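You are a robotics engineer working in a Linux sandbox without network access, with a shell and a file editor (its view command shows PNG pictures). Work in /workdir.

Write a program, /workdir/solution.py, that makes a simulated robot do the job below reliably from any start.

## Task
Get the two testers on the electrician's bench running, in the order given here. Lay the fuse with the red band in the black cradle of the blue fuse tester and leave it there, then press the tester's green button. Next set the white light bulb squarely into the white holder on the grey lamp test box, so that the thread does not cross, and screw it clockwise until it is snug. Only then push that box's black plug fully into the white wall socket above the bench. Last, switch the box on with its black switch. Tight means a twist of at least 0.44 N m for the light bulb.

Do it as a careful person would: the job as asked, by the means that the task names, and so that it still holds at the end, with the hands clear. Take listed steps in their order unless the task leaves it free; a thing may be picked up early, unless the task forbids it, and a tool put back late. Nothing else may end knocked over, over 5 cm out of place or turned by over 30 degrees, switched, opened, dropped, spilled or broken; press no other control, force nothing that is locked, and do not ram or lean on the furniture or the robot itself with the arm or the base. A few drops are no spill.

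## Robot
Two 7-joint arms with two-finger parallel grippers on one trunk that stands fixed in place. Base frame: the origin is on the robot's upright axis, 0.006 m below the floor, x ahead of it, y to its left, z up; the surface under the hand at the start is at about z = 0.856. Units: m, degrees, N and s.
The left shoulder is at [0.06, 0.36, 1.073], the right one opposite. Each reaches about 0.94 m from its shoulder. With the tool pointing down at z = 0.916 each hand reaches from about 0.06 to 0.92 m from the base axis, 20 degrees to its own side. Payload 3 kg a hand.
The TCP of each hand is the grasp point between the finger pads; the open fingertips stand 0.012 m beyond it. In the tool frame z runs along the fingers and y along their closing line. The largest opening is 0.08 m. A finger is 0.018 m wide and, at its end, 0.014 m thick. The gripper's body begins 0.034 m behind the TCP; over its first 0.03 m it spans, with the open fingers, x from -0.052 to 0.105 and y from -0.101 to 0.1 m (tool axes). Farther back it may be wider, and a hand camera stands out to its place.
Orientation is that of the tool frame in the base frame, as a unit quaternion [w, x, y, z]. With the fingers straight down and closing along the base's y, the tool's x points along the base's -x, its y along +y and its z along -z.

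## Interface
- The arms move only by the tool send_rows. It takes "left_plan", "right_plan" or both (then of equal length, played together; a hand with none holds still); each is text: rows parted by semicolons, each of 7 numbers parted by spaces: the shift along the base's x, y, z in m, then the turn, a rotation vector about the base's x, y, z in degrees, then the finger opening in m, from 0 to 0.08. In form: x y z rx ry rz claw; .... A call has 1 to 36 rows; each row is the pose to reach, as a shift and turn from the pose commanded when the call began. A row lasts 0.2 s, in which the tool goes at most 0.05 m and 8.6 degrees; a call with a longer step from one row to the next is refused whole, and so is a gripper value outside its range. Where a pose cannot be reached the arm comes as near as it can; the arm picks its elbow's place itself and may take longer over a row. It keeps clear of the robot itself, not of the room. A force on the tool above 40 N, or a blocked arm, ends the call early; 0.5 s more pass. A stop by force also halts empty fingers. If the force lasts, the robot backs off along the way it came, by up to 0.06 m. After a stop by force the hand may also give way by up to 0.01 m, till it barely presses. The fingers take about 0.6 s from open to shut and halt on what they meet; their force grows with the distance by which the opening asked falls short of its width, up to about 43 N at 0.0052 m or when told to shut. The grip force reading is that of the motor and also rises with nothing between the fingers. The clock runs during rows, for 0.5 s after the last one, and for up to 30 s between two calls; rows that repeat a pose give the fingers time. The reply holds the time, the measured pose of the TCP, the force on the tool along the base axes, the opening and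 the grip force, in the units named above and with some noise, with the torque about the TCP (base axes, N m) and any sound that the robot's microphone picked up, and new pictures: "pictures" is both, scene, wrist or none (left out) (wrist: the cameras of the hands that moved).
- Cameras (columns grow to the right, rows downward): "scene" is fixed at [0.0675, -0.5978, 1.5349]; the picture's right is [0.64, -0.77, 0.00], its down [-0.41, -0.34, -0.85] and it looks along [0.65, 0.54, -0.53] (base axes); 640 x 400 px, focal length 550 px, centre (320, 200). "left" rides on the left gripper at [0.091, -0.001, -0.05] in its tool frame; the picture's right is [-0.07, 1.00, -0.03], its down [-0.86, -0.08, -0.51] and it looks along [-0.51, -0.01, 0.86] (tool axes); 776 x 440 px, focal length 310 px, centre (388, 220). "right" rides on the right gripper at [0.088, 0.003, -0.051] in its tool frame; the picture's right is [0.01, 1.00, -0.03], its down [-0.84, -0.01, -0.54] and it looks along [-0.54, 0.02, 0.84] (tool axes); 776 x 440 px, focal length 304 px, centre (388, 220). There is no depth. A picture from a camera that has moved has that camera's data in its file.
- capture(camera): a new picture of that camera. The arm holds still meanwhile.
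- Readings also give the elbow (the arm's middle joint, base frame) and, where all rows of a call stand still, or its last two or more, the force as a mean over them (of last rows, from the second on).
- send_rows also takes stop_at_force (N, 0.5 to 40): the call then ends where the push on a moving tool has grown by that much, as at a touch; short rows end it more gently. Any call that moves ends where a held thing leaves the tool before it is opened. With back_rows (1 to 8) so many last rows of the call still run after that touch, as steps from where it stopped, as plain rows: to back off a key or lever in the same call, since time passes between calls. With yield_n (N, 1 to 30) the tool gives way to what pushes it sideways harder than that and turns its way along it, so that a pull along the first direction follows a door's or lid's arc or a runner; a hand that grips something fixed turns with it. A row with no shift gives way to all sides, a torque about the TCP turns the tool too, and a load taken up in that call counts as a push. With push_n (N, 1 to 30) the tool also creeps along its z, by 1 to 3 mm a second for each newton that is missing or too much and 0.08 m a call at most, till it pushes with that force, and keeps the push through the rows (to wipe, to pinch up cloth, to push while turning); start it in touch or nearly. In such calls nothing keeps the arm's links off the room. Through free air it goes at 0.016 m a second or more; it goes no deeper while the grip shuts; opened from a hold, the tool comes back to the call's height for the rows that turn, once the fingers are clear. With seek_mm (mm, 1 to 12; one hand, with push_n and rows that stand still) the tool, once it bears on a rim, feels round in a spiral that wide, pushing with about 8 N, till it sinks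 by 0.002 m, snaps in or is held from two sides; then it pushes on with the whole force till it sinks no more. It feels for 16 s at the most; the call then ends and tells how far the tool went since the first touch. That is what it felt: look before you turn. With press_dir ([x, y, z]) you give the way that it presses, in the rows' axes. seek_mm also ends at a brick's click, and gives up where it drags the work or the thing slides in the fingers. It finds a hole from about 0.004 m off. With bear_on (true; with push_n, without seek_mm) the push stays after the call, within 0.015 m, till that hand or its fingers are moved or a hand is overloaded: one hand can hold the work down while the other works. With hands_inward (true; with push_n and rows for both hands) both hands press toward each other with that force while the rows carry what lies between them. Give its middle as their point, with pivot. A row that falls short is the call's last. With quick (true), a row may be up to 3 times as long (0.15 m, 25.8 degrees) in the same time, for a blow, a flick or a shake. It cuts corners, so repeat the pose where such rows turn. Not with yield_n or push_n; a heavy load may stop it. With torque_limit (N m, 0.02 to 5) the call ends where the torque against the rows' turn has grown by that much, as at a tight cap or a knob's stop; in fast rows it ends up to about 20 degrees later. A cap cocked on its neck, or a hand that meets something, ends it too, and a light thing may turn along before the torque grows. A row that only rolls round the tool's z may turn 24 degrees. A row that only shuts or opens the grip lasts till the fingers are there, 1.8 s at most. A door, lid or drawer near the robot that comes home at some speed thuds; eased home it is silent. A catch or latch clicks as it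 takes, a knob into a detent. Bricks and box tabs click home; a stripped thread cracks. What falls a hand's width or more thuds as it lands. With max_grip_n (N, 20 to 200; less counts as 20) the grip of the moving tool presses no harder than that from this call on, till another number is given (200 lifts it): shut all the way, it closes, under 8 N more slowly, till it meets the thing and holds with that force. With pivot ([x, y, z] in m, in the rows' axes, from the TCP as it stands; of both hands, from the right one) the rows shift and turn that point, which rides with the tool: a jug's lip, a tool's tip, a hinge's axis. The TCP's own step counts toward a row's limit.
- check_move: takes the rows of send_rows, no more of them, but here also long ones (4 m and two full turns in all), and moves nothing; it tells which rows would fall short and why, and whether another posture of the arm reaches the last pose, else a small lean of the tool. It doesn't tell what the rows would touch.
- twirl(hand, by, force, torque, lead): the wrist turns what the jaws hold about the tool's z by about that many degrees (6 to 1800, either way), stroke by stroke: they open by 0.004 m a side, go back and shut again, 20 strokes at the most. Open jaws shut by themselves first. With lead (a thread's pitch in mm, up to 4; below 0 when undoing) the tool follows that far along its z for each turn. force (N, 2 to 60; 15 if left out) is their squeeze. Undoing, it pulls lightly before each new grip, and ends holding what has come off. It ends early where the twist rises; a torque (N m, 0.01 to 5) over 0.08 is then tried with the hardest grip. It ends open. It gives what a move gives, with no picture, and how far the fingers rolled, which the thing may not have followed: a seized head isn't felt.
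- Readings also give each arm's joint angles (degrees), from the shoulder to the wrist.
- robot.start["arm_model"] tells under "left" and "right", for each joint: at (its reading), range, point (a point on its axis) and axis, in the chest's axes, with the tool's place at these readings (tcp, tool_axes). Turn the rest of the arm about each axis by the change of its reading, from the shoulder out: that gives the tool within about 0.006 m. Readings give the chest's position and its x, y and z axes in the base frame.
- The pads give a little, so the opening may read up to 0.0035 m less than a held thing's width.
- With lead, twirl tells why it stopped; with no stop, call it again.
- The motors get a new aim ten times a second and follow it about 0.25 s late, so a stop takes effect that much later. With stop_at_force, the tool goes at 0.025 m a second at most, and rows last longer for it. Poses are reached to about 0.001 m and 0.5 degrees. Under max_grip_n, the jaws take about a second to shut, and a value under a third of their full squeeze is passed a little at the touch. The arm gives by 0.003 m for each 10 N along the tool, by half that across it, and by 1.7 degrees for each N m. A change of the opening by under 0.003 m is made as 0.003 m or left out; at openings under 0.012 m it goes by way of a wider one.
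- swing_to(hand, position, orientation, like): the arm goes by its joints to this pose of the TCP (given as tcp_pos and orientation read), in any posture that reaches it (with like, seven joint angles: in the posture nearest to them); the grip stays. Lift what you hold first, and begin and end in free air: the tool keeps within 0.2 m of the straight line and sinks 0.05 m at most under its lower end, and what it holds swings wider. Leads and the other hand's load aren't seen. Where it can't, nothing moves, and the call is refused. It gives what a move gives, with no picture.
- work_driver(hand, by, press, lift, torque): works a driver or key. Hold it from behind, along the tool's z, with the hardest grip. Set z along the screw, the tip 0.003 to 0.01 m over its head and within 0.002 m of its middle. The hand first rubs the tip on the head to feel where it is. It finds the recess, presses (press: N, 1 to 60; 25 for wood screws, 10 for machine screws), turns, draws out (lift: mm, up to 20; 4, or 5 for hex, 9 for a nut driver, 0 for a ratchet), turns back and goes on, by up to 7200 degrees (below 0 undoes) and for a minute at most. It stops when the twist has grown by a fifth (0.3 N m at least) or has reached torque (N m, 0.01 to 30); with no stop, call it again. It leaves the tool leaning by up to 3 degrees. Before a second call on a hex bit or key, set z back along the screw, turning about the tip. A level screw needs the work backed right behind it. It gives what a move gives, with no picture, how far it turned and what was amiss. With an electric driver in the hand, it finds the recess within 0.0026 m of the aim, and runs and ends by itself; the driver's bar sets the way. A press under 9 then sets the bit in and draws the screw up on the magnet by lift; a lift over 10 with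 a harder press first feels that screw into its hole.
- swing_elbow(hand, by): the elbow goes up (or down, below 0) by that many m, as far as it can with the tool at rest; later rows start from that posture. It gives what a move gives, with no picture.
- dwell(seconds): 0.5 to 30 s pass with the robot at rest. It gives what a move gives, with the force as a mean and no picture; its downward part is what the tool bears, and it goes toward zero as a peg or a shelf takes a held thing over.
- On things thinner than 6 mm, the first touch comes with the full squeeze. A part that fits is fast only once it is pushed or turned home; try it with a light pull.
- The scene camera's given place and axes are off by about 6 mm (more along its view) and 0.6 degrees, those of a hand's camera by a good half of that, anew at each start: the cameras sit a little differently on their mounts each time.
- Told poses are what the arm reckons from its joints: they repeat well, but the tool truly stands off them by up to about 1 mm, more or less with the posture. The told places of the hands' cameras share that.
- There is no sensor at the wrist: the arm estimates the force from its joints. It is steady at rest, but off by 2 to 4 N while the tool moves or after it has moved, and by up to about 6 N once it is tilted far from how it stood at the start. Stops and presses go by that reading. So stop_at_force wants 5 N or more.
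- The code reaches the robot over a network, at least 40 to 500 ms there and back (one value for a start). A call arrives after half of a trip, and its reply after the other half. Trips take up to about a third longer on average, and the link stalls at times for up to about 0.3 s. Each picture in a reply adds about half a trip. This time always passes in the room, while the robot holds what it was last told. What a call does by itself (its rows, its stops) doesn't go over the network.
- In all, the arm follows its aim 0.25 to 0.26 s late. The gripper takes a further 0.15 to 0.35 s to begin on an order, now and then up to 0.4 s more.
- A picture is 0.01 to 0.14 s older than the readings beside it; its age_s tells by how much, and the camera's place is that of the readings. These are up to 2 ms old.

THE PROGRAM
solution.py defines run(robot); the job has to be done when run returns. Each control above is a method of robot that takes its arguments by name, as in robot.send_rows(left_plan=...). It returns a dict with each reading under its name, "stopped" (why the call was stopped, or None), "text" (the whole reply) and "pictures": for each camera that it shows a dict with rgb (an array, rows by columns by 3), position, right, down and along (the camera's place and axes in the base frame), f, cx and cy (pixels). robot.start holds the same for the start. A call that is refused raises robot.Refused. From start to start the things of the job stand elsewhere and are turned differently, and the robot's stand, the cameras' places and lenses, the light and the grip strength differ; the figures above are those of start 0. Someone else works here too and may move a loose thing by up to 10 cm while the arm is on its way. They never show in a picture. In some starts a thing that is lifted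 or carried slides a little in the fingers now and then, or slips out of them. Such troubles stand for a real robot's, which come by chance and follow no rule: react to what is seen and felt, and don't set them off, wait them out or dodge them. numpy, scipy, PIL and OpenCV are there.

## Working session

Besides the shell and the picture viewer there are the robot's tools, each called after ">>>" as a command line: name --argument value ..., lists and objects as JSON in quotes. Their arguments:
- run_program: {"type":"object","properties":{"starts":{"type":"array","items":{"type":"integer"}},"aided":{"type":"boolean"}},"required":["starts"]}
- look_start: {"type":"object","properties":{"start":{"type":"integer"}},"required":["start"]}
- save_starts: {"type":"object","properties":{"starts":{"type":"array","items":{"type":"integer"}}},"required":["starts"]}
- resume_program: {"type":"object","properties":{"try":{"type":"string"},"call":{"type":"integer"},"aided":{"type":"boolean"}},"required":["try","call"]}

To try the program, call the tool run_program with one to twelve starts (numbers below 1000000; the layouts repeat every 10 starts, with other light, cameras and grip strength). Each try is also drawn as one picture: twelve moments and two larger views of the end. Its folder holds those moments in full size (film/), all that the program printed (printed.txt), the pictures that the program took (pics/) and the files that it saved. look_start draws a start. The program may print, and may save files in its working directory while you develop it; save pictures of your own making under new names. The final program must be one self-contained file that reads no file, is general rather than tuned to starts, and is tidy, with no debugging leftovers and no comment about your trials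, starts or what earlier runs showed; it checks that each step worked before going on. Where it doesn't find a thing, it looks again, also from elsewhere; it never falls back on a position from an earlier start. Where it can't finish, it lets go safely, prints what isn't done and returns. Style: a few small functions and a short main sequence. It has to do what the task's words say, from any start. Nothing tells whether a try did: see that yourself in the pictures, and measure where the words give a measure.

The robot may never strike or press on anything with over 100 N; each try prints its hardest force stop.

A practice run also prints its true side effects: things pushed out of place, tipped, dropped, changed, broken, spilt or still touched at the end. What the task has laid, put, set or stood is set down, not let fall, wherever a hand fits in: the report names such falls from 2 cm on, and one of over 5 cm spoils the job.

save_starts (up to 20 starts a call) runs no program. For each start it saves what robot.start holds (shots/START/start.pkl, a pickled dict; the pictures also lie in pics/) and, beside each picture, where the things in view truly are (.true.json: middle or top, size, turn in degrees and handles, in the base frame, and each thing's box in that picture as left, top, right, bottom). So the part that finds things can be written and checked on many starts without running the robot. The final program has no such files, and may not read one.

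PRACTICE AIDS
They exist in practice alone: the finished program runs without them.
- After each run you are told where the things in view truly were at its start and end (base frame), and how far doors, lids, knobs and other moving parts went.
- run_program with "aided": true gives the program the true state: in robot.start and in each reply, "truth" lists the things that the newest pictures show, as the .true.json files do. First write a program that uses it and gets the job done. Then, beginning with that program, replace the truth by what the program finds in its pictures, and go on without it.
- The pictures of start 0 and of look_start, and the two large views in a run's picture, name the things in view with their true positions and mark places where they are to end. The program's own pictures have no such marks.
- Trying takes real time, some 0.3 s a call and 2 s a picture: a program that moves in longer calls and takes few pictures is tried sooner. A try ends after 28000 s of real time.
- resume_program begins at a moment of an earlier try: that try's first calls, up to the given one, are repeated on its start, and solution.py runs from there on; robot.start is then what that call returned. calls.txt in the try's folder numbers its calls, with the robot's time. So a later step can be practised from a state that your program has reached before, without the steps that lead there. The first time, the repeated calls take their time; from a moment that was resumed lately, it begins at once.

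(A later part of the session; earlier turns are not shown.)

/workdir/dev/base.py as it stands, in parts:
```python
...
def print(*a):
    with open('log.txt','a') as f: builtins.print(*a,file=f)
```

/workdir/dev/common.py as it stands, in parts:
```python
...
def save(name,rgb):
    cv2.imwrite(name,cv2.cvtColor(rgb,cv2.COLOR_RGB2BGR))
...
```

>>> run_program --starts '[310,311,312,313,314,315,316,317,318,319]'

```text
start 310: the program ran to its end; ended at 541 s after 262 calls; force stops 0; side effects: none; picture: runs/083_start310/film.png
truly, at the start (base frame, m): red fuse middle [0.503, 0.146, 0.869], turned 1.0 degrees; fuse cradle top [0.346, 0.301, 0.901], turned -84.0 degrees; fuse test button middle [0.435, 0.265, 0.905], slid to -0.0 (shut 0.0, open 0.004); lamp test box middle [0.643, -0.096, 0.907], turned 7.0 degrees; lamp test box plug middle [0.672, -0.33, 0.881], turned 152.0 degrees; lamp test box socket middle [0.855, -0.296, 1.03], turned -83.0 degrees; lamp test switch middle [0.702, -0.172, 0.889], turned to -0.0 degrees (shut 0.0, open 50.0); pins drawer middle [0.717, 0.09, 1.382], slid to 0.0253 (shut 0.0, open 0.128); caps drawer middle [0.73, 0.192, 1.317], slid to -0.0 (shut 0.0, open 0.128); spares drawer middle [0.742, 0.093, 1.317], slid to -0.0 (shut 0.0, open 0.128); couplers drawer middle [0.73, 0.192, 1.252], slid to 0.0 (shut 0.0, open 0.128); bushes drawer middle [0.742, 0.093, 1.252], slid to 0.0 (shut 0.0, open 0.128); blanks drawer middle [0.73, 0.192, 1.382], slid to 0.0 (shut 0.0, open 0.128); markers drawer middle [0.742, -0.108, 1.252], slid to 0.0252 (shut 0.0, open 0.128); crimps drawer middle [0.729, -0.009, 1.317], slid to 0.0254 (shut 0.0, open 0.128); clips drawer middle [0.741, -0.108, 1.447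], slid to 0.0253 (shut 0.0, open 0.128)
truly, at the end (base frame, m): red fuse middle [0.345, 0.305, 0.91], turned -87.0 degrees; fuse cradle top [0.346, 0.301, 0.901], turned -84.0 degrees; fuse test button middle [0.435, 0.265, 0.905], slid to -0.0 (shut 0.0, open 0.004); lamp test box middle [0.641, -0.098, 0.907], turned 7.0 degrees; lamp test box plug middle [0.841, -0.298, 1.03], turned -83.0 degrees; lamp test box socket middle [0.855, -0.296, 1.03], turned -83.0 degrees; lamp test switch middle [0.701, -0.173, 0.901], turned to 50.0 degrees (shut 0.0, open 50.0); labels packet middle [0.689, 0.389, 1.25], turned -87.0 degrees; lugs packet middle [0.664, 0.386, 1.38], turned -87.0 degrees; links packet middle [0.689, 0.389, 1.315], turned -87.0 degrees; lugs drawer middle [0.681, 0.388, 1.382], slid to 0.0253 (shut 0.0, open 0.128); labels drawer middle [0.706, 0.391, 1.252], slid to -0.0 (shut 0.0, open 0.128); links drawer middle [0.706, 0.391, 1.317], slid to -0.0 (shut 0.0, open 0.128); fuse tester middle [0.386, 0.305, 0.886], turned -84.0 degrees; cable connector middle [0.412, -0.485, 0.87], turned 7.0 degrees; buttons drawer middle [0.718, 0.292, 1.252], slid to 0.0 (shut 0.0, open 0.128)
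truly, parts that move: fuse test button slides from 0 (shut) to 4 (open) mm: -0 at the start, -0 to 3.6 on the way, -0 at the end; lamp test switch turns from 0 (shut) to 50 (open) degrees: -0 at the start, -0 to 50 on the way, 50 at the end; pins drawer slides from 0 (shut) to 128 (open) mm: 25.3 at the start, 25.3 to 25.3 on the way, 25.3 at the end; caps drawer slides from 0 (shut) to 128 (open) mm: -0 at the start, -0 to -0 on the way, -0 at the end; spares drawer slides from 0 (shut) to 128 (open) mm: -0 at the start, -0 to -0 on the way, -0 at the end; couplers drawer slides from 0 (shut) to 128 (open) mm: 0 at the start, 0 to 0 on the way, 0 at the end; bushes drawer slides from 0 (shut) to 128 (open) mm: 0 at the start, 0 to 0 on the way, 0 at the end; blanks drawer slides from 0 (shut) to 128 (open) mm: 0 at the start, 0 to 0 on the way, 0 at the end

start 311: the program ran to its end; ended at 471 s after 254 calls; force stops 1, the hardest at 40 N; side effects: none; picture: runs/083_start311/film.png
truly, at the start (base frame, m): red fuse middle [0.589, 0.087, 0.864], turned 59.0 degrees; fuse cradle top [0.456, 0.269, 0.897], turned -94.0 degrees; fuse test button middle [0.538, 0.218, 0.901], slid to -0.0 (shut 0.0, open 0.004); lamp test box middle [0.752, -0.11, 0.903], turned -107.0 degrees; lamp test box plug middle [0.82, -0.34, 0.877], turned -61.0 degrees; lamp test box socket middle [0.857, -0.409, 1.025], turned -92.0 degrees; lamp test switch middle [0.659, -0.135, 0.885], turned to -0.0 degrees (shut 0.0, open 50.0); saddles drawer middle [0.799, -0.207, 1.312], slid to -0.0 (shut 0.0, open 0.128); markers drawer middle [0.799, -0.207, 1.247], slid to -0.0 (shut 0.0, open 0.128); studs drawer middle [0.777, -0.106, 1.377], slid to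 0.0254 (shut 0.0, open 0.128); markers packet middle [0.822, -0.208, 1.245], turned -88.0 degrees; crimps drawer middle [0.802, -0.107, 1.312], slid to 0.0 (shut 0.0, open 0.128); caps drawer middle [0.809, 0.093, 1.312], slid to -0.0 (shut 0.0, open 0.128); ferrules drawer middle [0.784, 0.094, 1.442], slid to 0.0252 (shut 0.0, open 0.128); lock rings drawer middle [0.802, -0.107, 1.247], slid to 0.0 (shut 0.0, open 0.128); blanks drawer middle [0.809, 0.093, 1.377], slid to 0.0 (shut 0.0, open 0.128)
truly, at the end (base frame, m): red fuse middle [0.457, 0.268, 0.906], turned 88.0 degrees; fuse cradle top [0.456, 0.269, 0.897], turned -94.0 degrees; fuse test button middle [0.538, 0.218, 0.901], slid to -0.0 (shut 0.0, open 0.004); lamp test box middle [0.752, -0.11, 0.903], turned -106.0 degrees; lamp test box plug middle [0.843, -0.409, 1.025], turned -92.0 degrees; lamp test box socket middle [0.857, -0.409, 1.025], turned -92.0 degrees; lamp test switch middle [0.659, -0.136, 0.896], turned to 50.0 degrees (shut 0.0, open 50.0); cable connector middle [0.39, -0.527, 0.865], turned -2.0 degrees; double socket plate middle [0.366, -0.292, 0.869], turned -91.0 degrees; cable connector middle [0.43, -0.531, 0.865], turned -61.0 degrees; double socket plate middle [0.367, -0.291, 0.86], turned -94.0 degrees; cable connector middle [0.365, -0.571, 0.865], turned 97.0 degrees; connectors bin middle [0.428, -0.575, 0.89], turned -92.0 degrees; cable connector middle [0.413, -0.567, 0.865], turned 65.0 degrees; double socket plate middle [0.466, -0.295, 0.869], turned -90.0 degrees; cable connector middle [0.473, -0.547, 0.865], turned 166.0 degrees
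truly, parts that move: fuse test button slides from 0 (shut) to 4 (open) mm: -0 at the start, -0 to 3.5 on the way, -0 at the end; lamp test switch turns from 0 (shut) to 50 (open) degrees: -0 at the start, -0 to 50 on the way, 50 at the end; saddles drawer slides from 0 (shut) to 128 (open) mm: -0 at the start, -0 to -0 on the way, -0 at the end; markers drawer slides from 0 (shut) to 128 (open) mm: -0 at the start, -0 to -0 on the way, -0 at the end; studs drawer slides from 0 (shut) to 128 (open) mm: 25.4 at the start, 25.4 to 25.4 on the way, 25.4 at the end; crimps drawer slides from 0 (shut) to 128 (open) mm: 0 at the start, 0 to 0 on the way, 0 at the end; caps drawer slides from 0 (shut) to 128 (open) mm: -0 at the start, -0 to -0 on the way, -0 at the end; ferrules drawer slides from 0 (shut) to 128 (open) mm: 25.2 at the start, 25.2 to 25.2 on the way, 25.2 at the end

start 312: the program ran to its end; ended at 570 s after 246 calls; force stops 1, the hardest at 42 N; side effects: none; picture: runs/083_start312/film.png
truly, at the start (base frame, m): red fuse middle [0.366, 0.012, 0.868], turned -167.0 degrees; fuse cradle top [0.525, 0.158, 0.9], turned -90.0 degrees; fuse test button middle [0.61, 0.112, 0.904], slid to -0.0 (shut 0.0, open 0.004); lamp test box middle [0.674, -0.438, 0.906], turned -178.0 degrees; lamp test box plug middle [0.743, -0.711, 0.88], turned -141.0 degrees; lamp test box socket middle [0.872, -0.539, 1.029], turned -96.0 degrees; lamp test switch middle [0.621, -0.357, 0.888], turned to -0.0 degrees (shut 0.0, open 50.0); earths drawer middle [0.803, -0.331, 1.381], slid to 0.0252 (shut 0.0, open 0.128); clips drawer middle [0.828, -0.334, 1.446], slid to 0.0 (shut 0.0, open 0.128); markers drawer middle [0.828, -0.334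, 1.251], slid to -0.0 (shut 0.0, open 0.128); crimps drawer middle [0.813, -0.232, 1.316], slid to 0.0255 (shut 0.0, open 0.128); studs drawer middle [0.838, -0.234, 1.381], slid to 0.0 (shut 0.0, open 0.128); lock rings drawer middle [0.813, -0.232, 1.251], slid to 0.0253 (shut 0.0, open 0.128); glands drawer middle [0.838, -0.234, 1.446], slid to 0.0 (shut 0.0, open 0.128); caps drawer middle [0.833, -0.033, 1.316], slid to 0.0253 (shut 0.0, open 0.128); tails drawer middle [0.843, 0.067, 1.316], slid to 0.0253 (shut 0.0, open 0.128)
truly, at the end (base frame, m): red fuse middle [0.533, 0.158, 0.909], turned -91.0 degrees; fuse cradle top [0.525, 0.158, 0.9], turned -90.0 degrees; fuse test button middle [0.61, 0.112, 0.904], slid to -0.0 (shut 0.0, open 0.004); lamp test box middle [0.701, -0.438, 0.906], turned -165.0 degrees; lamp test box plug middle [0.859, -0.538, 1.029], turned -96.0 degrees; lamp test box socket middle [0.872, -0.539, 1.029], turned -96.0 degrees; lamp test switch middle [0.632, -0.371, 0.899], turned to 49.9 degrees (shut 0.0, open 50.0); double socket plate middle [0.39, -0.389, 0.872], turned -95.0 degrees; double socket plate middle [0.391, -0.388, 0.863], turned -98.0 degrees; double socket plate middle [0.493, -0.395, 0.872], turned -91.0 degrees; double socket plate middle [0.491, -0.394, 0.863], turned -95.0 degrees; single back box middle [0.393, -0.224, 0.876], turned -89.0 degrees; cable connector middle [0.398, -0.626, 0.869], turned -6.0 degrees; voltage pen middle [0.547, 0.366, 0.868], turned -86.0 degrees; cable connector middle [0.438, -0.632, 0.869], turned -64.0 degrees; single back box middle [0.491, -0.236, 0.876], turned -98.0 degrees
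truly, parts that move: fuse test button slides from 0 (shut) to 4 (open) mm: -0 at the start, -0 to 2.5 on the way, -0 at the end; lamp test switch turns from 0 (shut) to 50 (open) degrees: -0 at the start, -0 to 49.9 on the way, 49.9 at the end; earths drawer slides from 0 (shut) to 128 (open) mm: 25.2 at the start, 25.2 to 25.2 on the way, 25.2 at the end; clips drawer slides from 0 (shut) to 128 (open) mm: 0 at the start, 0 to 0 on the way, 0 at the end; markers drawer slides from 0 (shut) to 128 (open) mm: -0 at the start, -0 to -0 on the way, -0 at the end; crimps drawer slides from 0 (shut) to 128 (open) mm: 25.5 at the start, 25.5 to 25.5 on the way, 25.5 at the end; studs drawer slides from 0 (shut) to 128 (open) mm: 0 at the start, 0 to 0 on the way, 0 at the end; lock rings drawer slides from 0 (shut) to 128 (open) mm: 25.3 at the start, 25.3 to 25.3 on the way, 25.3 at the end

start 313: the program ran to its end; ended at 549 s after 283 calls; force stops 1, the hardest at 41 N; side effects: none; picture: runs/083_start313/film.png
truly, at the start (base frame, m): red fuse middle [0.606, 0.096, 0.862], turned -105.0 degrees; fuse cradle top [0.445, 0.2, 0.894], turned -95.0 degrees; fuse test button middle [0.526, 0.148, 0.898], slid to -0.0 (shut 0.0, open 0.004); lamp test box middle [0.717, -0.268, 0.9], turned -4.0 degrees; lamp test box plug middle [0.797, -0.393, 0.874], turned 113.0 degrees; lamp test box socket middle [0.835, -0.462, 1.023], turned -93.0 degrees; lamp test switch middle [0.761, -0.353, 0.882], turned to -0.0 degrees (shut 0.0, open 50.0); couplers drawer middle [0.774, 0.043, 1.245], slid to 0.0253 (shut 0.0, open 0.128); couplers packet middle [0.797, 0.041, 1.243], turned -89.0 degrees; caps drawer middle [0.8, 0.041, 1.31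], slid to -0.0 (shut 0.0, open 0.128); chocs drawer middle [0.78, 0.142, 1.375], slid to 0.0254 (shut 0.0, open 0.128); buttons packet middle [0.79, 0.147, 1.243], turned -105.0 degrees; blanks drawer middle [0.8, 0.041, 1.375], slid to 0.0 (shut 0.0, open 0.128); tails drawer middle [0.805, 0.141, 1.31], slid to 0.0 (shut 0.0, open 0.128); spares drawer middle [0.794, -0.059, 1.31], slid to -0.0 (shut 0.0, open 0.128); buttons drawer middle [0.805, 0.141, 1.245], slid to 0.0 (shut 0.0, open 0.128)
truly, at the end (base frame, m): red fuse middle [0.446, 0.195, 0.903], turned -93.0 degrees; fuse cradle top [0.445, 0.2, 0.894], turned -95.0 degrees; fuse test button middle [0.526, 0.148, 0.899], slid to -0.0 (shut 0.0, open 0.004); lamp test box middle [0.697, -0.262, 0.9], turned -9.0 degrees; lamp test box plug middle [0.822, -0.461, 1.023], turned -93.0 degrees; lamp test box socket middle [0.835, -0.462, 1.023], turned -93.0 degrees; lamp test switch middle [0.734, -0.351, 0.894], turned to 49.9 degrees (shut 0.0, open 50.0); double socket plate middle [0.347, -0.332, 0.866], turned -92.0 degrees; double socket plate middle [0.348, -0.331, 0.857], turned -95.0 degrees; double socket plate middle [0.458, -0.345, 0.866], turned -97.0 degrees; voltage pen middle [0.471, 0.429, 0.862], turned -83.0 degrees; cable connector middle [0.365, -0.569, 0.863], turned -3.0 degrees; double socket plate middle [0.457, -0.344, 0.857], turned -100.0 degrees; cable connector middle [0.405, -0.573, 0.863], turned -62.0 degrees; connectors bin middle [0.402, -0.617, 0.888], turned -93.0 degrees; cable connector middle [0.339, -0.611, 0.863], turned 95.0 degrees
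truly, parts that move: fuse test button slides from 0 (shut) to 4 (open) mm: -0 at the start, -0 to 3.5 on the way, -0 at the end; lamp test switch turns from 0 (shut) to 50 (open) degrees: -0 at the start, -0 to 49.9 on the way, 49.9 at the end; couplers drawer slides from 0 (shut) to 128 (open) mm: 25.3 at the start, 25.3 to 25.3 on the way, 25.3 at the end; caps drawer slides from 0 (shut) to 128 (open) mm: -0 at the start, -0 to -0 on the way, -0 at the end; chocs drawer slides from 0 (shut) to 128 (open) mm: 25.4 at the start, 25.4 to 25.4 on the way, 25.4 at the end; blanks drawer slides from 0 (shut) to 128 (open) mm: 0 at the start, 0 to 0 on the way, 0 at the end; tails drawer slides from 0 (shut) to 128 (open) mm: 0 at the start, 0 to 0 on the way, 0 at the end; spares drawer slides from 0 (shut) to 128 (open) mm: -0 at the start, -0 to -0 on the way, -0 at the end

start 314: the program ran to its end; ended at 571 s after 292 calls; force stops 1, the hardest at 42 N; side effects: none; picture: runs/083_start314/film.png
truly, at the start (base frame, m): red fuse middle [0.36, 0.072, 0.863], turned -133.0 degrees; fuse cradle top [0.43, 0.266, 0.896], turned -85.0 degrees; fuse test button middle [0.518, 0.228, 0.9], slid to -0.0 (shut 0.0, open 0.004); lamp test box middle [0.789, -0.036, 0.902], turned -136.0 degrees; lamp test box plug middle [0.873, -0.272, 0.874], turned 19.0 degrees; lamp test box socket middle [0.914, -0.331, 1.024], turned -85.0 degrees; lamp test switch middle [0.696, -0.011, 0.884], turned to -0.0 degrees (shut 0.0, open 50.0); blanks drawer middle [0.781, 0.16, 1.376], slid to 0.0251 (shut 0.0, open 0.128); pins packet middle [0.772, 0.058, 1.374], turned -89.0 degrees; caps drawer middle [0.806, 0.162, 1.311], slid to 0.0 (shut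 0.0, open 0.128); pins drawer middle [0.79, 0.06, 1.376], slid to 0.0252 (shut 0.0, open 0.128); couplers drawer middle [0.806, 0.162, 1.246], slid to -0.0 (shut 0.0, open 0.128); links packet middle [0.746, 0.357, 1.309], turned -89.0 degrees; sleeving drawer middle [0.772, 0.259, 1.441], slid to 0.0252 (shut 0.0, open 0.128); tails drawer middle [0.797, 0.261, 1.311], slid to 0.0 (shut 0.0, open 0.128); sleeving packet middle [0.775, 0.259, 1.439], turned -85.0 degrees
truly, at the end (base frame, m): red fuse middle [0.436, 0.267, 0.905], turned 92.0 degrees; fuse cradle top [0.43, 0.266, 0.896], turned -85.0 degrees; fuse test button middle [0.518, 0.228, 0.9], slid to -0.0 (shut 0.0, open 0.004); lamp test box middle [0.788, -0.038, 0.902], turned -134.0 degrees; lamp test box plug middle [0.901, -0.332, 1.024], turned -85.0 degrees; lamp test box socket middle [0.914, -0.331, 1.024], turned -85.0 degrees; lamp test switch middle [0.694, -0.016, 0.895], turned to 50.0 degrees (shut 0.0, open 50.0); voltage pen middle [0.424, 0.497, 0.863], turned -75.0 degrees; cable connector middle [0.465, -0.504, 0.864], turned 5.0 degrees; links packet middle [0.746, 0.357, 1.309], turned -89.0 degrees; double socket plate middle [0.412, -0.273, 0.868], turned -84.0 degrees; cable connector middle [0.446, -0.55, 0.864], turned 104.0 degrees; fuse tester middle [0.47, 0.27, 0.88], turned -85.0 degrees; double socket plate middle [0.413, -0.272, 0.859], turned -87.0 degrees; cable connector middle [0.505, -0.503, 0.864], turned -54.0 degrees; connectors bin middle [0.509, -0.547, 0.889], turned -85.0 degrees
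truly, parts that move: fuse test button slides from 0 (shut) to 4 (open) mm: -0 at the start, -0 to 2.8 on the way, -0 at the end; lamp test switch turns from 0 (shut) to 50 (open) degrees: -0 at the start, -0 to 50 on the way, 50 at the end; blanks drawer slides from 0 (shut) to 128 (open) mm: 25.1 at the start, 25.1 to 25.1 on the way, 25.1 at the end; caps drawer slides from 0 (shut) to 128 (open) mm: 0 at the start, 0 to 0 on the way, 0 at the end; pins drawer slides from 0 (shut) to 128 (open) mm: 25.2 at the start, 25.2 to 25.2 on the way, 25.2 at the end; couplers drawer slides from 0 (shut) to 128 (open) mm: -0 at the start, -0 to -0 on the way, -0 at the end; sleeving drawer slides from 0 (shut) to 128 (open) mm: 25.2 at the start, 25.2 to 25.2 on the way, 25.2 at the end; tails drawer slides from 0 (shut) to 128 (open) mm: 0 at the start, 0 to 0 on the way, 0 at the end

start 315: the program ran to its end; ended at 496 s after 258 calls; force stops 0; side effects: none; picture: runs/083_start315/film.png
truly, at the start (base frame, m): red fuse middle [0.368, 0.266, 0.856], turned 153.0 degrees; fuse cradle top [0.467, 0.235, 0.888], turned -95.0 degrees; fuse test button middle [0.547, 0.182, 0.892], slid to -0.0 (shut 0.0, open 0.004); lamp test box middle [0.648, -0.277, 0.894], turned -48.0 degrees; lamp test box plug middle [0.598, -0.546, 0.868], turned 48.0 degrees; lamp test box socket middle [0.834, -0.442, 1.017], turned -94.0 degrees; lamp test switch middle [0.621, -0.369, 0.876], turned to -0.0 degrees (shut 0.0, open 50.0); pins drawer middle [0.772, -0.036, 1.369], slid to 0.0255 (shut 0.0, open 0.128); caps drawer middle [0.78, 0.064, 1.304], slid to 0.0254 (shut 0.0, open 0.128); markers drawer middle [0.759, -0.236, 1.239], slid to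 0.0252 (shut 0.0, open 0.128); saddles drawer middle [0.784, -0.237, 1.304], slid to -0.0 (shut 0.0, open 0.128); caps packet middle [0.802, 0.062, 1.302], turned -90.0 degrees; spares drawer middle [0.798, -0.038, 1.304], slid to -0.0 (shut 0.0, open 0.128); markers packet middle [0.781, -0.237, 1.237], turned -90.0 degrees; crimps drawer middle [0.766, -0.136, 1.304], slid to 0.0251 (shut 0.0, open 0.128); couplers drawer middle [0.805, 0.062, 1.239], slid to -0.0 (shut 0.0, open 0.128)
truly, at the end (base frame, m): red fuse middle [0.475, 0.229, 0.897], turned 85.0 degrees; fuse cradle top [0.467, 0.235, 0.888], turned -95.0 degrees; fuse test button middle [0.547, 0.182, 0.893], slid to -0.0 (shut 0.0, open 0.004); lamp test box middle [0.647, -0.277, 0.894], turned -48.0 degrees; lamp test box plug middle [0.821, -0.44, 1.017], turned -95.0 degrees; lamp test box socket middle [0.834, -0.442, 1.017], turned -94.0 degrees; lamp test switch middle [0.62, -0.369, 0.888], turned to 50.0 degrees (shut 0.0, open 50.0); double socket plate middle [0.34, -0.313, 0.86], turned -95.0 degrees; cable connector middle [0.363, -0.543, 0.857], turned -4.0 degrees; double socket plate middle [0.341, -0.312, 0.851], turned -99.0 degrees; double socket plate middle [0.446, -0.323, 0.86], turned -93.0 degrees; cable connector middle [0.403, -0.548, 0.857], turned -63.0 degrees; connectors bin middle [0.4, -0.591, 0.882], turned -94.0 degrees; voltage pen middle [0.481, 0.453, 0.856], turned -84.0 degrees; double socket plate middle [0.444, -0.321, 0.851], turned -96.0 degrees; light bulb middle [0.62, -0.247, 0.973], turned 46.0 degrees
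truly, parts that move: fuse test button slides from 0 (shut) to 4 (open) mm: -0 at the start, -0 to 2.9 on the way, -0 at the end; lamp test switch turns from 0 (shut) to 50 (open) degrees: -0 at the start, -0 to 50 on the way, 50 at the end; pins drawer slides from 0 (shut) to 128 (open) mm: 25.5 at the start, 25.5 to 25.5 on the way, 25.5 at the end; caps drawer slides from 0 (shut) to 128 (open) mm: 25.4 at the start, 25.4 to 25.4 on the way, 25.4 at the end; markers drawer slides from 0 (shut) to 128 (open) mm: 25.2 at the start, 25.2 to 25.2 on the way, 25.2 at the end; saddles drawer slides from 0 (shut) to 128 (open) mm: -0 at the start, -0 to -0 on the way, -0 at the end; spares drawer slides from 0 (shut) to 128 (open) mm: -0 at the start, -0 to -0 on the way, -0 at the end; crimps drawer slides from 0 (shut) to 128 (open) mm: 25.1 at the start, 25.1 to 25.1 on the way, 25.1 at the end

start 316: the program ran to its end; ended at 473 s after 244 calls; force stops 0; side effects: none; picture: runs/083_start316/film.png
truly, at the start (base frame, m): red fuse middle [0.531, 0.064, 0.849], turned 69.0 degrees; fuse cradle top [0.406, 0.227, 0.882], turned -95.0 degrees; fuse test button middle [0.486, 0.174, 0.886], slid to -0.0 (shut 0.0, open 0.004); lamp test box middle [0.674, -0.305, 0.888], turned 0.0 degrees; lamp test box plug middle [0.707, -0.44, 0.862], turned -90.0 degrees; lamp test box socket middle [0.8, -0.43, 1.01], turned -92.0 degrees; lamp test switch middle [0.724, -0.387, 0.87], turned to -0.0 degrees (shut 0.0, open 50.0); blanks drawer middle [0.753, 0.072, 1.362], slid to 0.0 (shut 0.0, open 0.128); pins drawer middle [0.749, -0.028, 1.362], slid to 0.0 (shut 0.0, open 0.128); ferrules drawer middle [0.753, 0.072, 1.427], slid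 to -0.0 (shut 0.0, open 0.128); sleeving drawer middle [0.731, 0.172, 1.427], slid to 0.0251 (shut 0.0, open 0.128); caps drawer middle [0.753, 0.072, 1.297], slid to -0.0 (shut 0.0, open 0.128); tails drawer middle [0.731, 0.172, 1.297], slid to 0.0251 (shut 0.0, open 0.128); sleeving packet middle [0.734, 0.172, 1.425], turned -92.0 degrees; ties drawer middle [0.749, -0.028, 1.427], slid to 0.0 (shut 0.0, open 0.128); tails packet middle [0.734, 0.172, 1.295], turned -92.0 degrees
truly, at the end (base frame, m): red fuse middle [0.412, 0.224, 0.891], turned 86.0 degrees; fuse cradle top [0.406, 0.227, 0.882], turned -95.0 degrees; fuse test button middle [0.486, 0.174, 0.886], slid to -0.0 (shut 0.0, open 0.004); lamp test box middle [0.655, -0.302, 0.888], turned -16.0 degrees; lamp test box plug middle [0.786, -0.43, 1.01], turned -92.0 degrees; lamp test box socket middle [0.8, -0.43, 1.01], turned -92.0 degrees; lamp test switch middle [0.68, -0.395, 0.881], turned to 50.0 degrees (shut 0.0, open 50.0); links packet middle [0.717, 0.273, 1.295], turned -96.0 degrees; light bulb middle [0.616, -0.291, 0.966], turned 43.0 degrees; double socket plate middle [0.309, -0.312, 0.854], turned -91.0 degrees; double socket plate middle [0.409, -0.316, 0.854], turned -90.0 degrees; cable connector middle [0.332, -0.548, 0.85], turned -2.0 degrees; double socket plate middle [0.31, -0.311, 0.845], turned -94.0 degrees; cable connector middle [0.373, -0.552, 0.85], turned -61.0 degrees; links drawer middle [0.735, 0.272, 1.297], slid to 0.0253 (shut 0.0, open 0.128); markers drawer middle [0.717, -0.227, 1.232], slid to 0.0253 (shut 0.0, open 0.128)
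truly, parts that move: fuse test button slides from 0 (shut) to 4 (open) mm: -0 at the start, -0 to 3.4 on the way, -0 at the end; lamp test switch turns from 0 (shut) to 50 (open) degrees: -0 at the start, -0 to 50 on the way, 50 at the end; blanks drawer slides from 0 (shut) to 128 (open) mm: 0 at the start, 0 to 0 on the way, 0 at the end; pins drawer slides from 0 (shut) to 128 (open) mm: 0 at the start, 0 to 0 on the way, 0 at the end; ferrules drawer slides from 0 (shut) to 128 (open) mm: -0 at the start, -0 to -0 on the way, -0 at the end; sleeving drawer slides from 0 (shut) to 128 (open) mm: 25.1 at the start, 25.1 to 25.1 on the way, 25.1 at the end; caps drawer slides from 0 (shut) to 128 (open) mm: -0 at the start, -0 to -0 on the way, -0 at the end; tails drawer slides from 0 (shut) to 128 (open) mm: 25.1 at the start, 25.1 to 25.1 on the way, 25.1 at the end

start 317: the program ran to its end; ended at 510 s after 256 calls; force stops 1, the hardest at 40 N; side effects: none; picture: runs/083_start317/film.png
truly, at the start (base frame, m): red fuse middle [0.395, 0.271, 0.854], turned 54.0 degrees; fuse cradle top [0.497, 0.288, 0.887], turned -86.0 degrees; fuse test button middle [0.585, 0.249, 0.891], slid to -0.0 (shut 0.0, open 0.004); lamp test box middle [0.842, -0.09, 0.893], turned -117.0 degrees; lamp test box plug middle [0.917, -0.258, 0.868], turned -13.0 degrees; lamp test box socket middle [0.963, -0.324, 1.016], turned -85.0 degrees; lamp test switch middle [0.746, -0.098, 0.875], turned to -0.0 degrees (shut 0.0, open 50.0); earths drawer middle [0.857, -0.132, 1.368], slid to 0.0255 (shut 0.0, open 0.128); saddles drawer middle [0.857, -0.131, 1.303], slid to 0.0251 (shut 0.0, open 0.128); markers drawer middle [0.857, -0.132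, 1.238], slid to 0.0254 (shut 0.0, open 0.128); clips drawer middle [0.882, -0.13, 1.433], slid to 0.0 (shut 0.0, open 0.128); markers packet middle [0.88, -0.13, 1.236], turned -81.0 degrees; blanks drawer middle [0.834, 0.168, 1.368], slid to 0.0252 (shut 0.0, open 0.128); lugs packet middle [0.801, 0.366, 1.366], turned -89.0 degrees; glands drawer middle [0.849, -0.032, 1.433], slid to 0.0254 (shut 0.0, open 0.128); glands packet middle [0.852, -0.032, 1.431], turned -85.0 degrees
truly, at the end (base frame, m): red fuse middle [0.5, 0.284, 0.896], turned 93.0 degrees; fuse cradle top [0.497, 0.288, 0.887], turned -86.0 degrees; fuse test button middle [0.585, 0.249, 0.891], slid to -0.0 (shut 0.0, open 0.004); lamp test box middle [0.867, -0.163, 0.893], turned -96.0 degrees; lamp test box plug middle [0.949, -0.325, 1.016], turned -85.0 degrees; lamp test box socket middle [0.963, -0.324, 1.016], turned -85.0 degrees; lamp test switch middle [0.78, -0.205, 0.886], turned to 50.0 degrees (shut 0.0, open 50.0); voltage pen middle [0.48, 0.509, 0.855], turned -75.0 degrees; cable connector middle [0.512, -0.494, 0.856], turned 5.0 degrees; double socket plate middle [0.461, -0.262, 0.859], turned -84.0 degrees; cable connector middle [0.492, -0.539, 0.856], turned 103.0 degrees; double socket plate middle [0.462, -0.261, 0.85], turned -88.0 degrees; fuse tester middle [0.537, 0.29, 0.872], turned -86.0 degrees
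truly, parts that move: fuse test button slides from 0 (shut) to 4 (open) mm: -0 at the start, -0 to 3.2 on the way, -0 at the end; lamp test switch turns from 0 (shut) to 50 (open) degrees: -0 at the start, -0 to 50 on the way, 50 at the end; earths drawer slides from 0 (shut) to 128 (open) mm: 25.5 at the start, 25.5 to 25.5 on the way, 25.5 at the end; saddles drawer slides from 0 (shut) to 128 (open) mm: 25.1 at the start, 25.1 to 25.1 on the way, 25.1 at the end; markers drawer slides from 0 (shut) to 128 (open) mm: 25.4 at the start, 25.4 to 25.4 on the way, 25.4 at the end; clips drawer slides from 0 (shut) to 128 (open) mm: 0 at the start, 0 to 0 on the way, 0 at the end; blanks drawer slides from 0 (shut) to 128 (open) mm: 25.2 at the start, 25.2 to 25.2 on the way, 25.2 at the end; glands drawer slides from 0 (shut) to 128 (open) mm: 25.4 at the start, 25.4 to 25.4 on the way, 25.4 at the end

start 318: the program ran to its end; ended at 666 s after 290 calls; force stops 0; side effects: none; picture: runs/083_start318/film.png
truly, at the start (base frame, m): red fuse middle [0.394, 0.106, 0.864], turned -7.0 degrees; fuse cradle top [0.51, 0.193, 0.896], turned -90.0 degrees; fuse test button middle [0.595, 0.148, 0.9], slid to -0.0 (shut 0.0, open 0.004); lamp test box middle [0.782, -0.414, 0.902], turned 7.0 degrees; lamp test box plug middle [0.891, -0.282, 0.876], turned 113.0 degrees; lamp test box socket middle [0.922, -0.468, 1.025], turned -92.0 degrees; lamp test switch middle [0.842, -0.489, 0.884], turned to -0.0 degrees (shut 0.0, open 50.0); markers drawer middle [0.864, -0.265, 1.247], slid to -0.0 (shut 0.0, open 0.128); saddles drawer middle [0.864, -0.265, 1.312], slid to -0.0 (shut 0.0, open 0.128); earths drawer middle [0.864, -0.265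, 1.377], slid to 0.0 (shut 0.0, open 0.128); crimps drawer middle [0.868, -0.165, 1.312], slid to 0.0 (shut 0.0, open 0.128); double socket plate middle [0.531, -0.353, 0.868], turned -90.0 degrees; double socket plate middle [0.428, -0.349, 0.868], turned -93.0 degrees; saddles packet middle [0.887, -0.266, 1.31], turned -88.0 degrees; markers packet middle [0.887, -0.266, 1.245], turned -88.0 degrees; light bulb middle [0.664, -0.061, 0.908], turned -2.0 degrees
truly, at the end (base frame, m): red fuse middle [0.511, 0.195, 0.905], turned 90.0 degrees; fuse cradle top [0.511, 0.193, 0.896], turned -90.0 degrees; fuse test button middle [0.595, 0.148, 0.9], slid to -0.0 (shut 0.0, open 0.004); lamp test box middle [0.762, -0.421, 0.902], turned 3.0 degrees; lamp test box plug middle [0.908, -0.467, 1.025], turned -92.0 degrees; lamp test box socket middle [0.922, -0.468, 1.025], turned -92.0 degrees; lamp test switch middle [0.815, -0.501, 0.896], turned to 50.0 degrees (shut 0.0, open 50.0); double socket plate middle [0.428, -0.349, 0.868], turned -93.0 degrees; double socket plate middle [0.43, -0.348, 0.859], turned -96.0 degrees; double socket plate middle [0.531, -0.353, 0.868], turned -90.0 degrees; cable connector middle [0.454, -0.585, 0.865], turned -2.0 degrees; voltage pen middle [0.537, 0.414, 0.864], turned -82.0 degrees; double socket plate middle [0.529, -0.351, 0.859], turned -94.0 degrees; cable connector middle [0.43, -0.628, 0.865], turned 97.0 degrees; cable connector middle [0.495, -0.589, 0.865], turned -61.0 degrees
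truly, parts that move: fuse test button slides from 0 (shut) to 4 (open) mm: -0 at the start, -0 to 3.3 on the way, -0 at the end; lamp test switch turns from 0 (shut) to 50 (open) degrees: -0 at the start, -0 to 50 on the way, 50 at the end; markers drawer slides from 0 (shut) to 128 (open) mm: -0 at the start, -0 to -0 on the way, -0 at the end; saddles drawer slides from 0 (shut) to 128 (open) mm: -0 at the start, -0 to -0 on the way, -0 at the end; earths drawer slides from 0 (shut) to 128 (open) mm: 0 at the start, 0 to 0 on the way, 0 at the end; crimps drawer slides from 0 (shut) to 128 (open) mm: 0 at the start, 0 to 0 on the way, 0 at the end; bushes drawer slides from 0 (shut) to 128 (open) mm: 25.4 at the start, 25.4 to 25.4 on the way, 25.4 at the end; buttons drawer slides from 0 (shut) to 128 (open) mm: 25.3 at the start, 25.3 to 25.3 on the way, 25.3 at the end

start 319: the program ran to its end; ended at 632 s after 278 calls; force stops 1, the hardest at 45 N; side effects: none; picture: runs/083_start319/film.png
truly, at the start (base frame, m): red fuse middle [0.633, 0.158, 0.86], turned -26.0 degrees; fuse cradle top [0.485, 0.341, 0.893], turned -83.0 degrees; fuse test button middle [0.575, 0.307, 0.897], slid to -0.0 (shut 0.0, open 0.004); lamp test box middle [0.767, -0.123, 0.899], turned -80.0 degrees; lamp test box plug middle [0.947, -0.377, 0.873], turned 161.0 degrees; lamp test box socket middle [0.99, -0.251, 1.021], turned -84.0 degrees; lamp test switch middle [0.694, -0.187, 0.881], turned to -0.0 degrees (shut 0.0, open 50.0); couplers drawer middle [0.845, 0.236, 1.243], slid to 0.0254 (shut 0.0, open 0.128); caps drawer middle [0.87, 0.238, 1.308], slid to -0.0 (shut 0.0, open 0.128); tails drawer middle [0.834, 0.335, 1.308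], slid to 0.0254 (shut 0.0, open 0.128); bushes drawer middle [0.882, 0.139, 1.243], slid to 0.0 (shut 0.0, open 0.128); lock rings drawer middle [0.893, 0.04, 1.243], slid to 0.0 (shut 0.0, open 0.128)
truly, at the end (base frame, m): red fuse middle [0.485, 0.344, 0.902], turned -83.0 degrees; fuse cradle top [0.485, 0.341, 0.893], turned -83.0 degrees; fuse test button middle [0.575, 0.307, 0.897], slid to -0.0 (shut 0.0, open 0.004); lamp test box middle [0.765, -0.124, 0.899], turned -80.0 degrees; lamp test box plug middle [0.977, -0.253, 1.021], turned -84.0 degrees; lamp test box socket middle [0.99, -0.251, 1.021], turned -84.0 degrees; lamp test switch middle [0.693, -0.188, 0.892], turned to 50.0 degrees (shut 0.0, open 50.0); fuse tester middle [0.525, 0.346, 0.877], turned -83.0 degrees; cable connector middle [0.527, -0.482, 0.861], turned 105.0 degrees; cable connector middle [0.545, -0.436, 0.861], turned 6.0 degrees; voltage pen middle [0.481, 0.565, 0.86], turned -74.0 degrees
truly, parts that move: fuse test button slides from 0 (shut) to 4 (open) mm: -0 at the start, -0 to 3.2 on the way, -0 at the end; lamp test switch turns from 0 (shut) to 50 (open) degrees: -0 at the start, -0 to 50 on the way, 50 at the end; couplers drawer slides from 0 (shut) to 128 (open) mm: 25.4 at the start, 25.4 to 25.4 on the way, 25.4 at the end; caps drawer slides from 0 (shut) to 128 (open) mm: -0 at the start, -0 to -0 on the way, -0 at the end; tails drawer slides from 0 (shut) to 128 (open) mm: 25.4 at the start, 25.4 to 25.4 on the way, 25.4 at the end; bushes drawer slides from 0 (shut) to 128 (open) mm: 0 at the start, 0 to 0 on the way, 0 at the end; lock rings drawer slides from 0 (shut) to 128 (open) mm: 0 at the start, 0 to 0 on the way, 0 at the end; markers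 drawer slides from 0 (shut) to 128 (open) mm: -0 at the start, -0 to -0 on the way, -0 at the end
```

```bash
cd /workdir; for d in runs/083_*; do echo "$d printed: $(wc -c < $d/printed.txt 2>/dev/null)"; done; python3 - <<'E'
from PIL import Image, ImageDraw
import glob
ds=sorted(glob.glob('runs/083_*'))
W=Image.new('RGB',(5*384,2*300))
for i,d in enumerate(ds):
    f=sorted(glob.glob(d+'/film/*'))
    im=Image.open([x for x in f if x.endswith(('png','jpg'))][-1]).convert('RGB')
    if i==0: print(f[-4:],im.size)
    w,h=im.size
    im=im.crop((int(w*.2),0,w,h)).resize((384,300)); ImageDraw.Draw(im).text((4,4),d[-3:],fill='yellow')
    W.paste(im,((i%5)*384,(i//5)*300))
W.save('/tmp/m.png')
E
```

```text
runs/083_start310 printed: 0
runs/083_start311 printed: 0
runs/083_start312 printed: 0
runs/083_start313 printed: 0
runs/083_start314 printed: 0
runs/083_start315 printed: 0
runs/083_start316 printed: 0
runs/083_start317 printed: 0
runs/083_start318 printed: 0
runs/083_start319 printed: 0
['runs/083_start310/film/08_309s.png', 'runs/083_start310/film/09_364s.png', 'runs/083_start310/film/10_455s.png', 'runs/083_start310/film/11_541s.png'] (640, 400)
```

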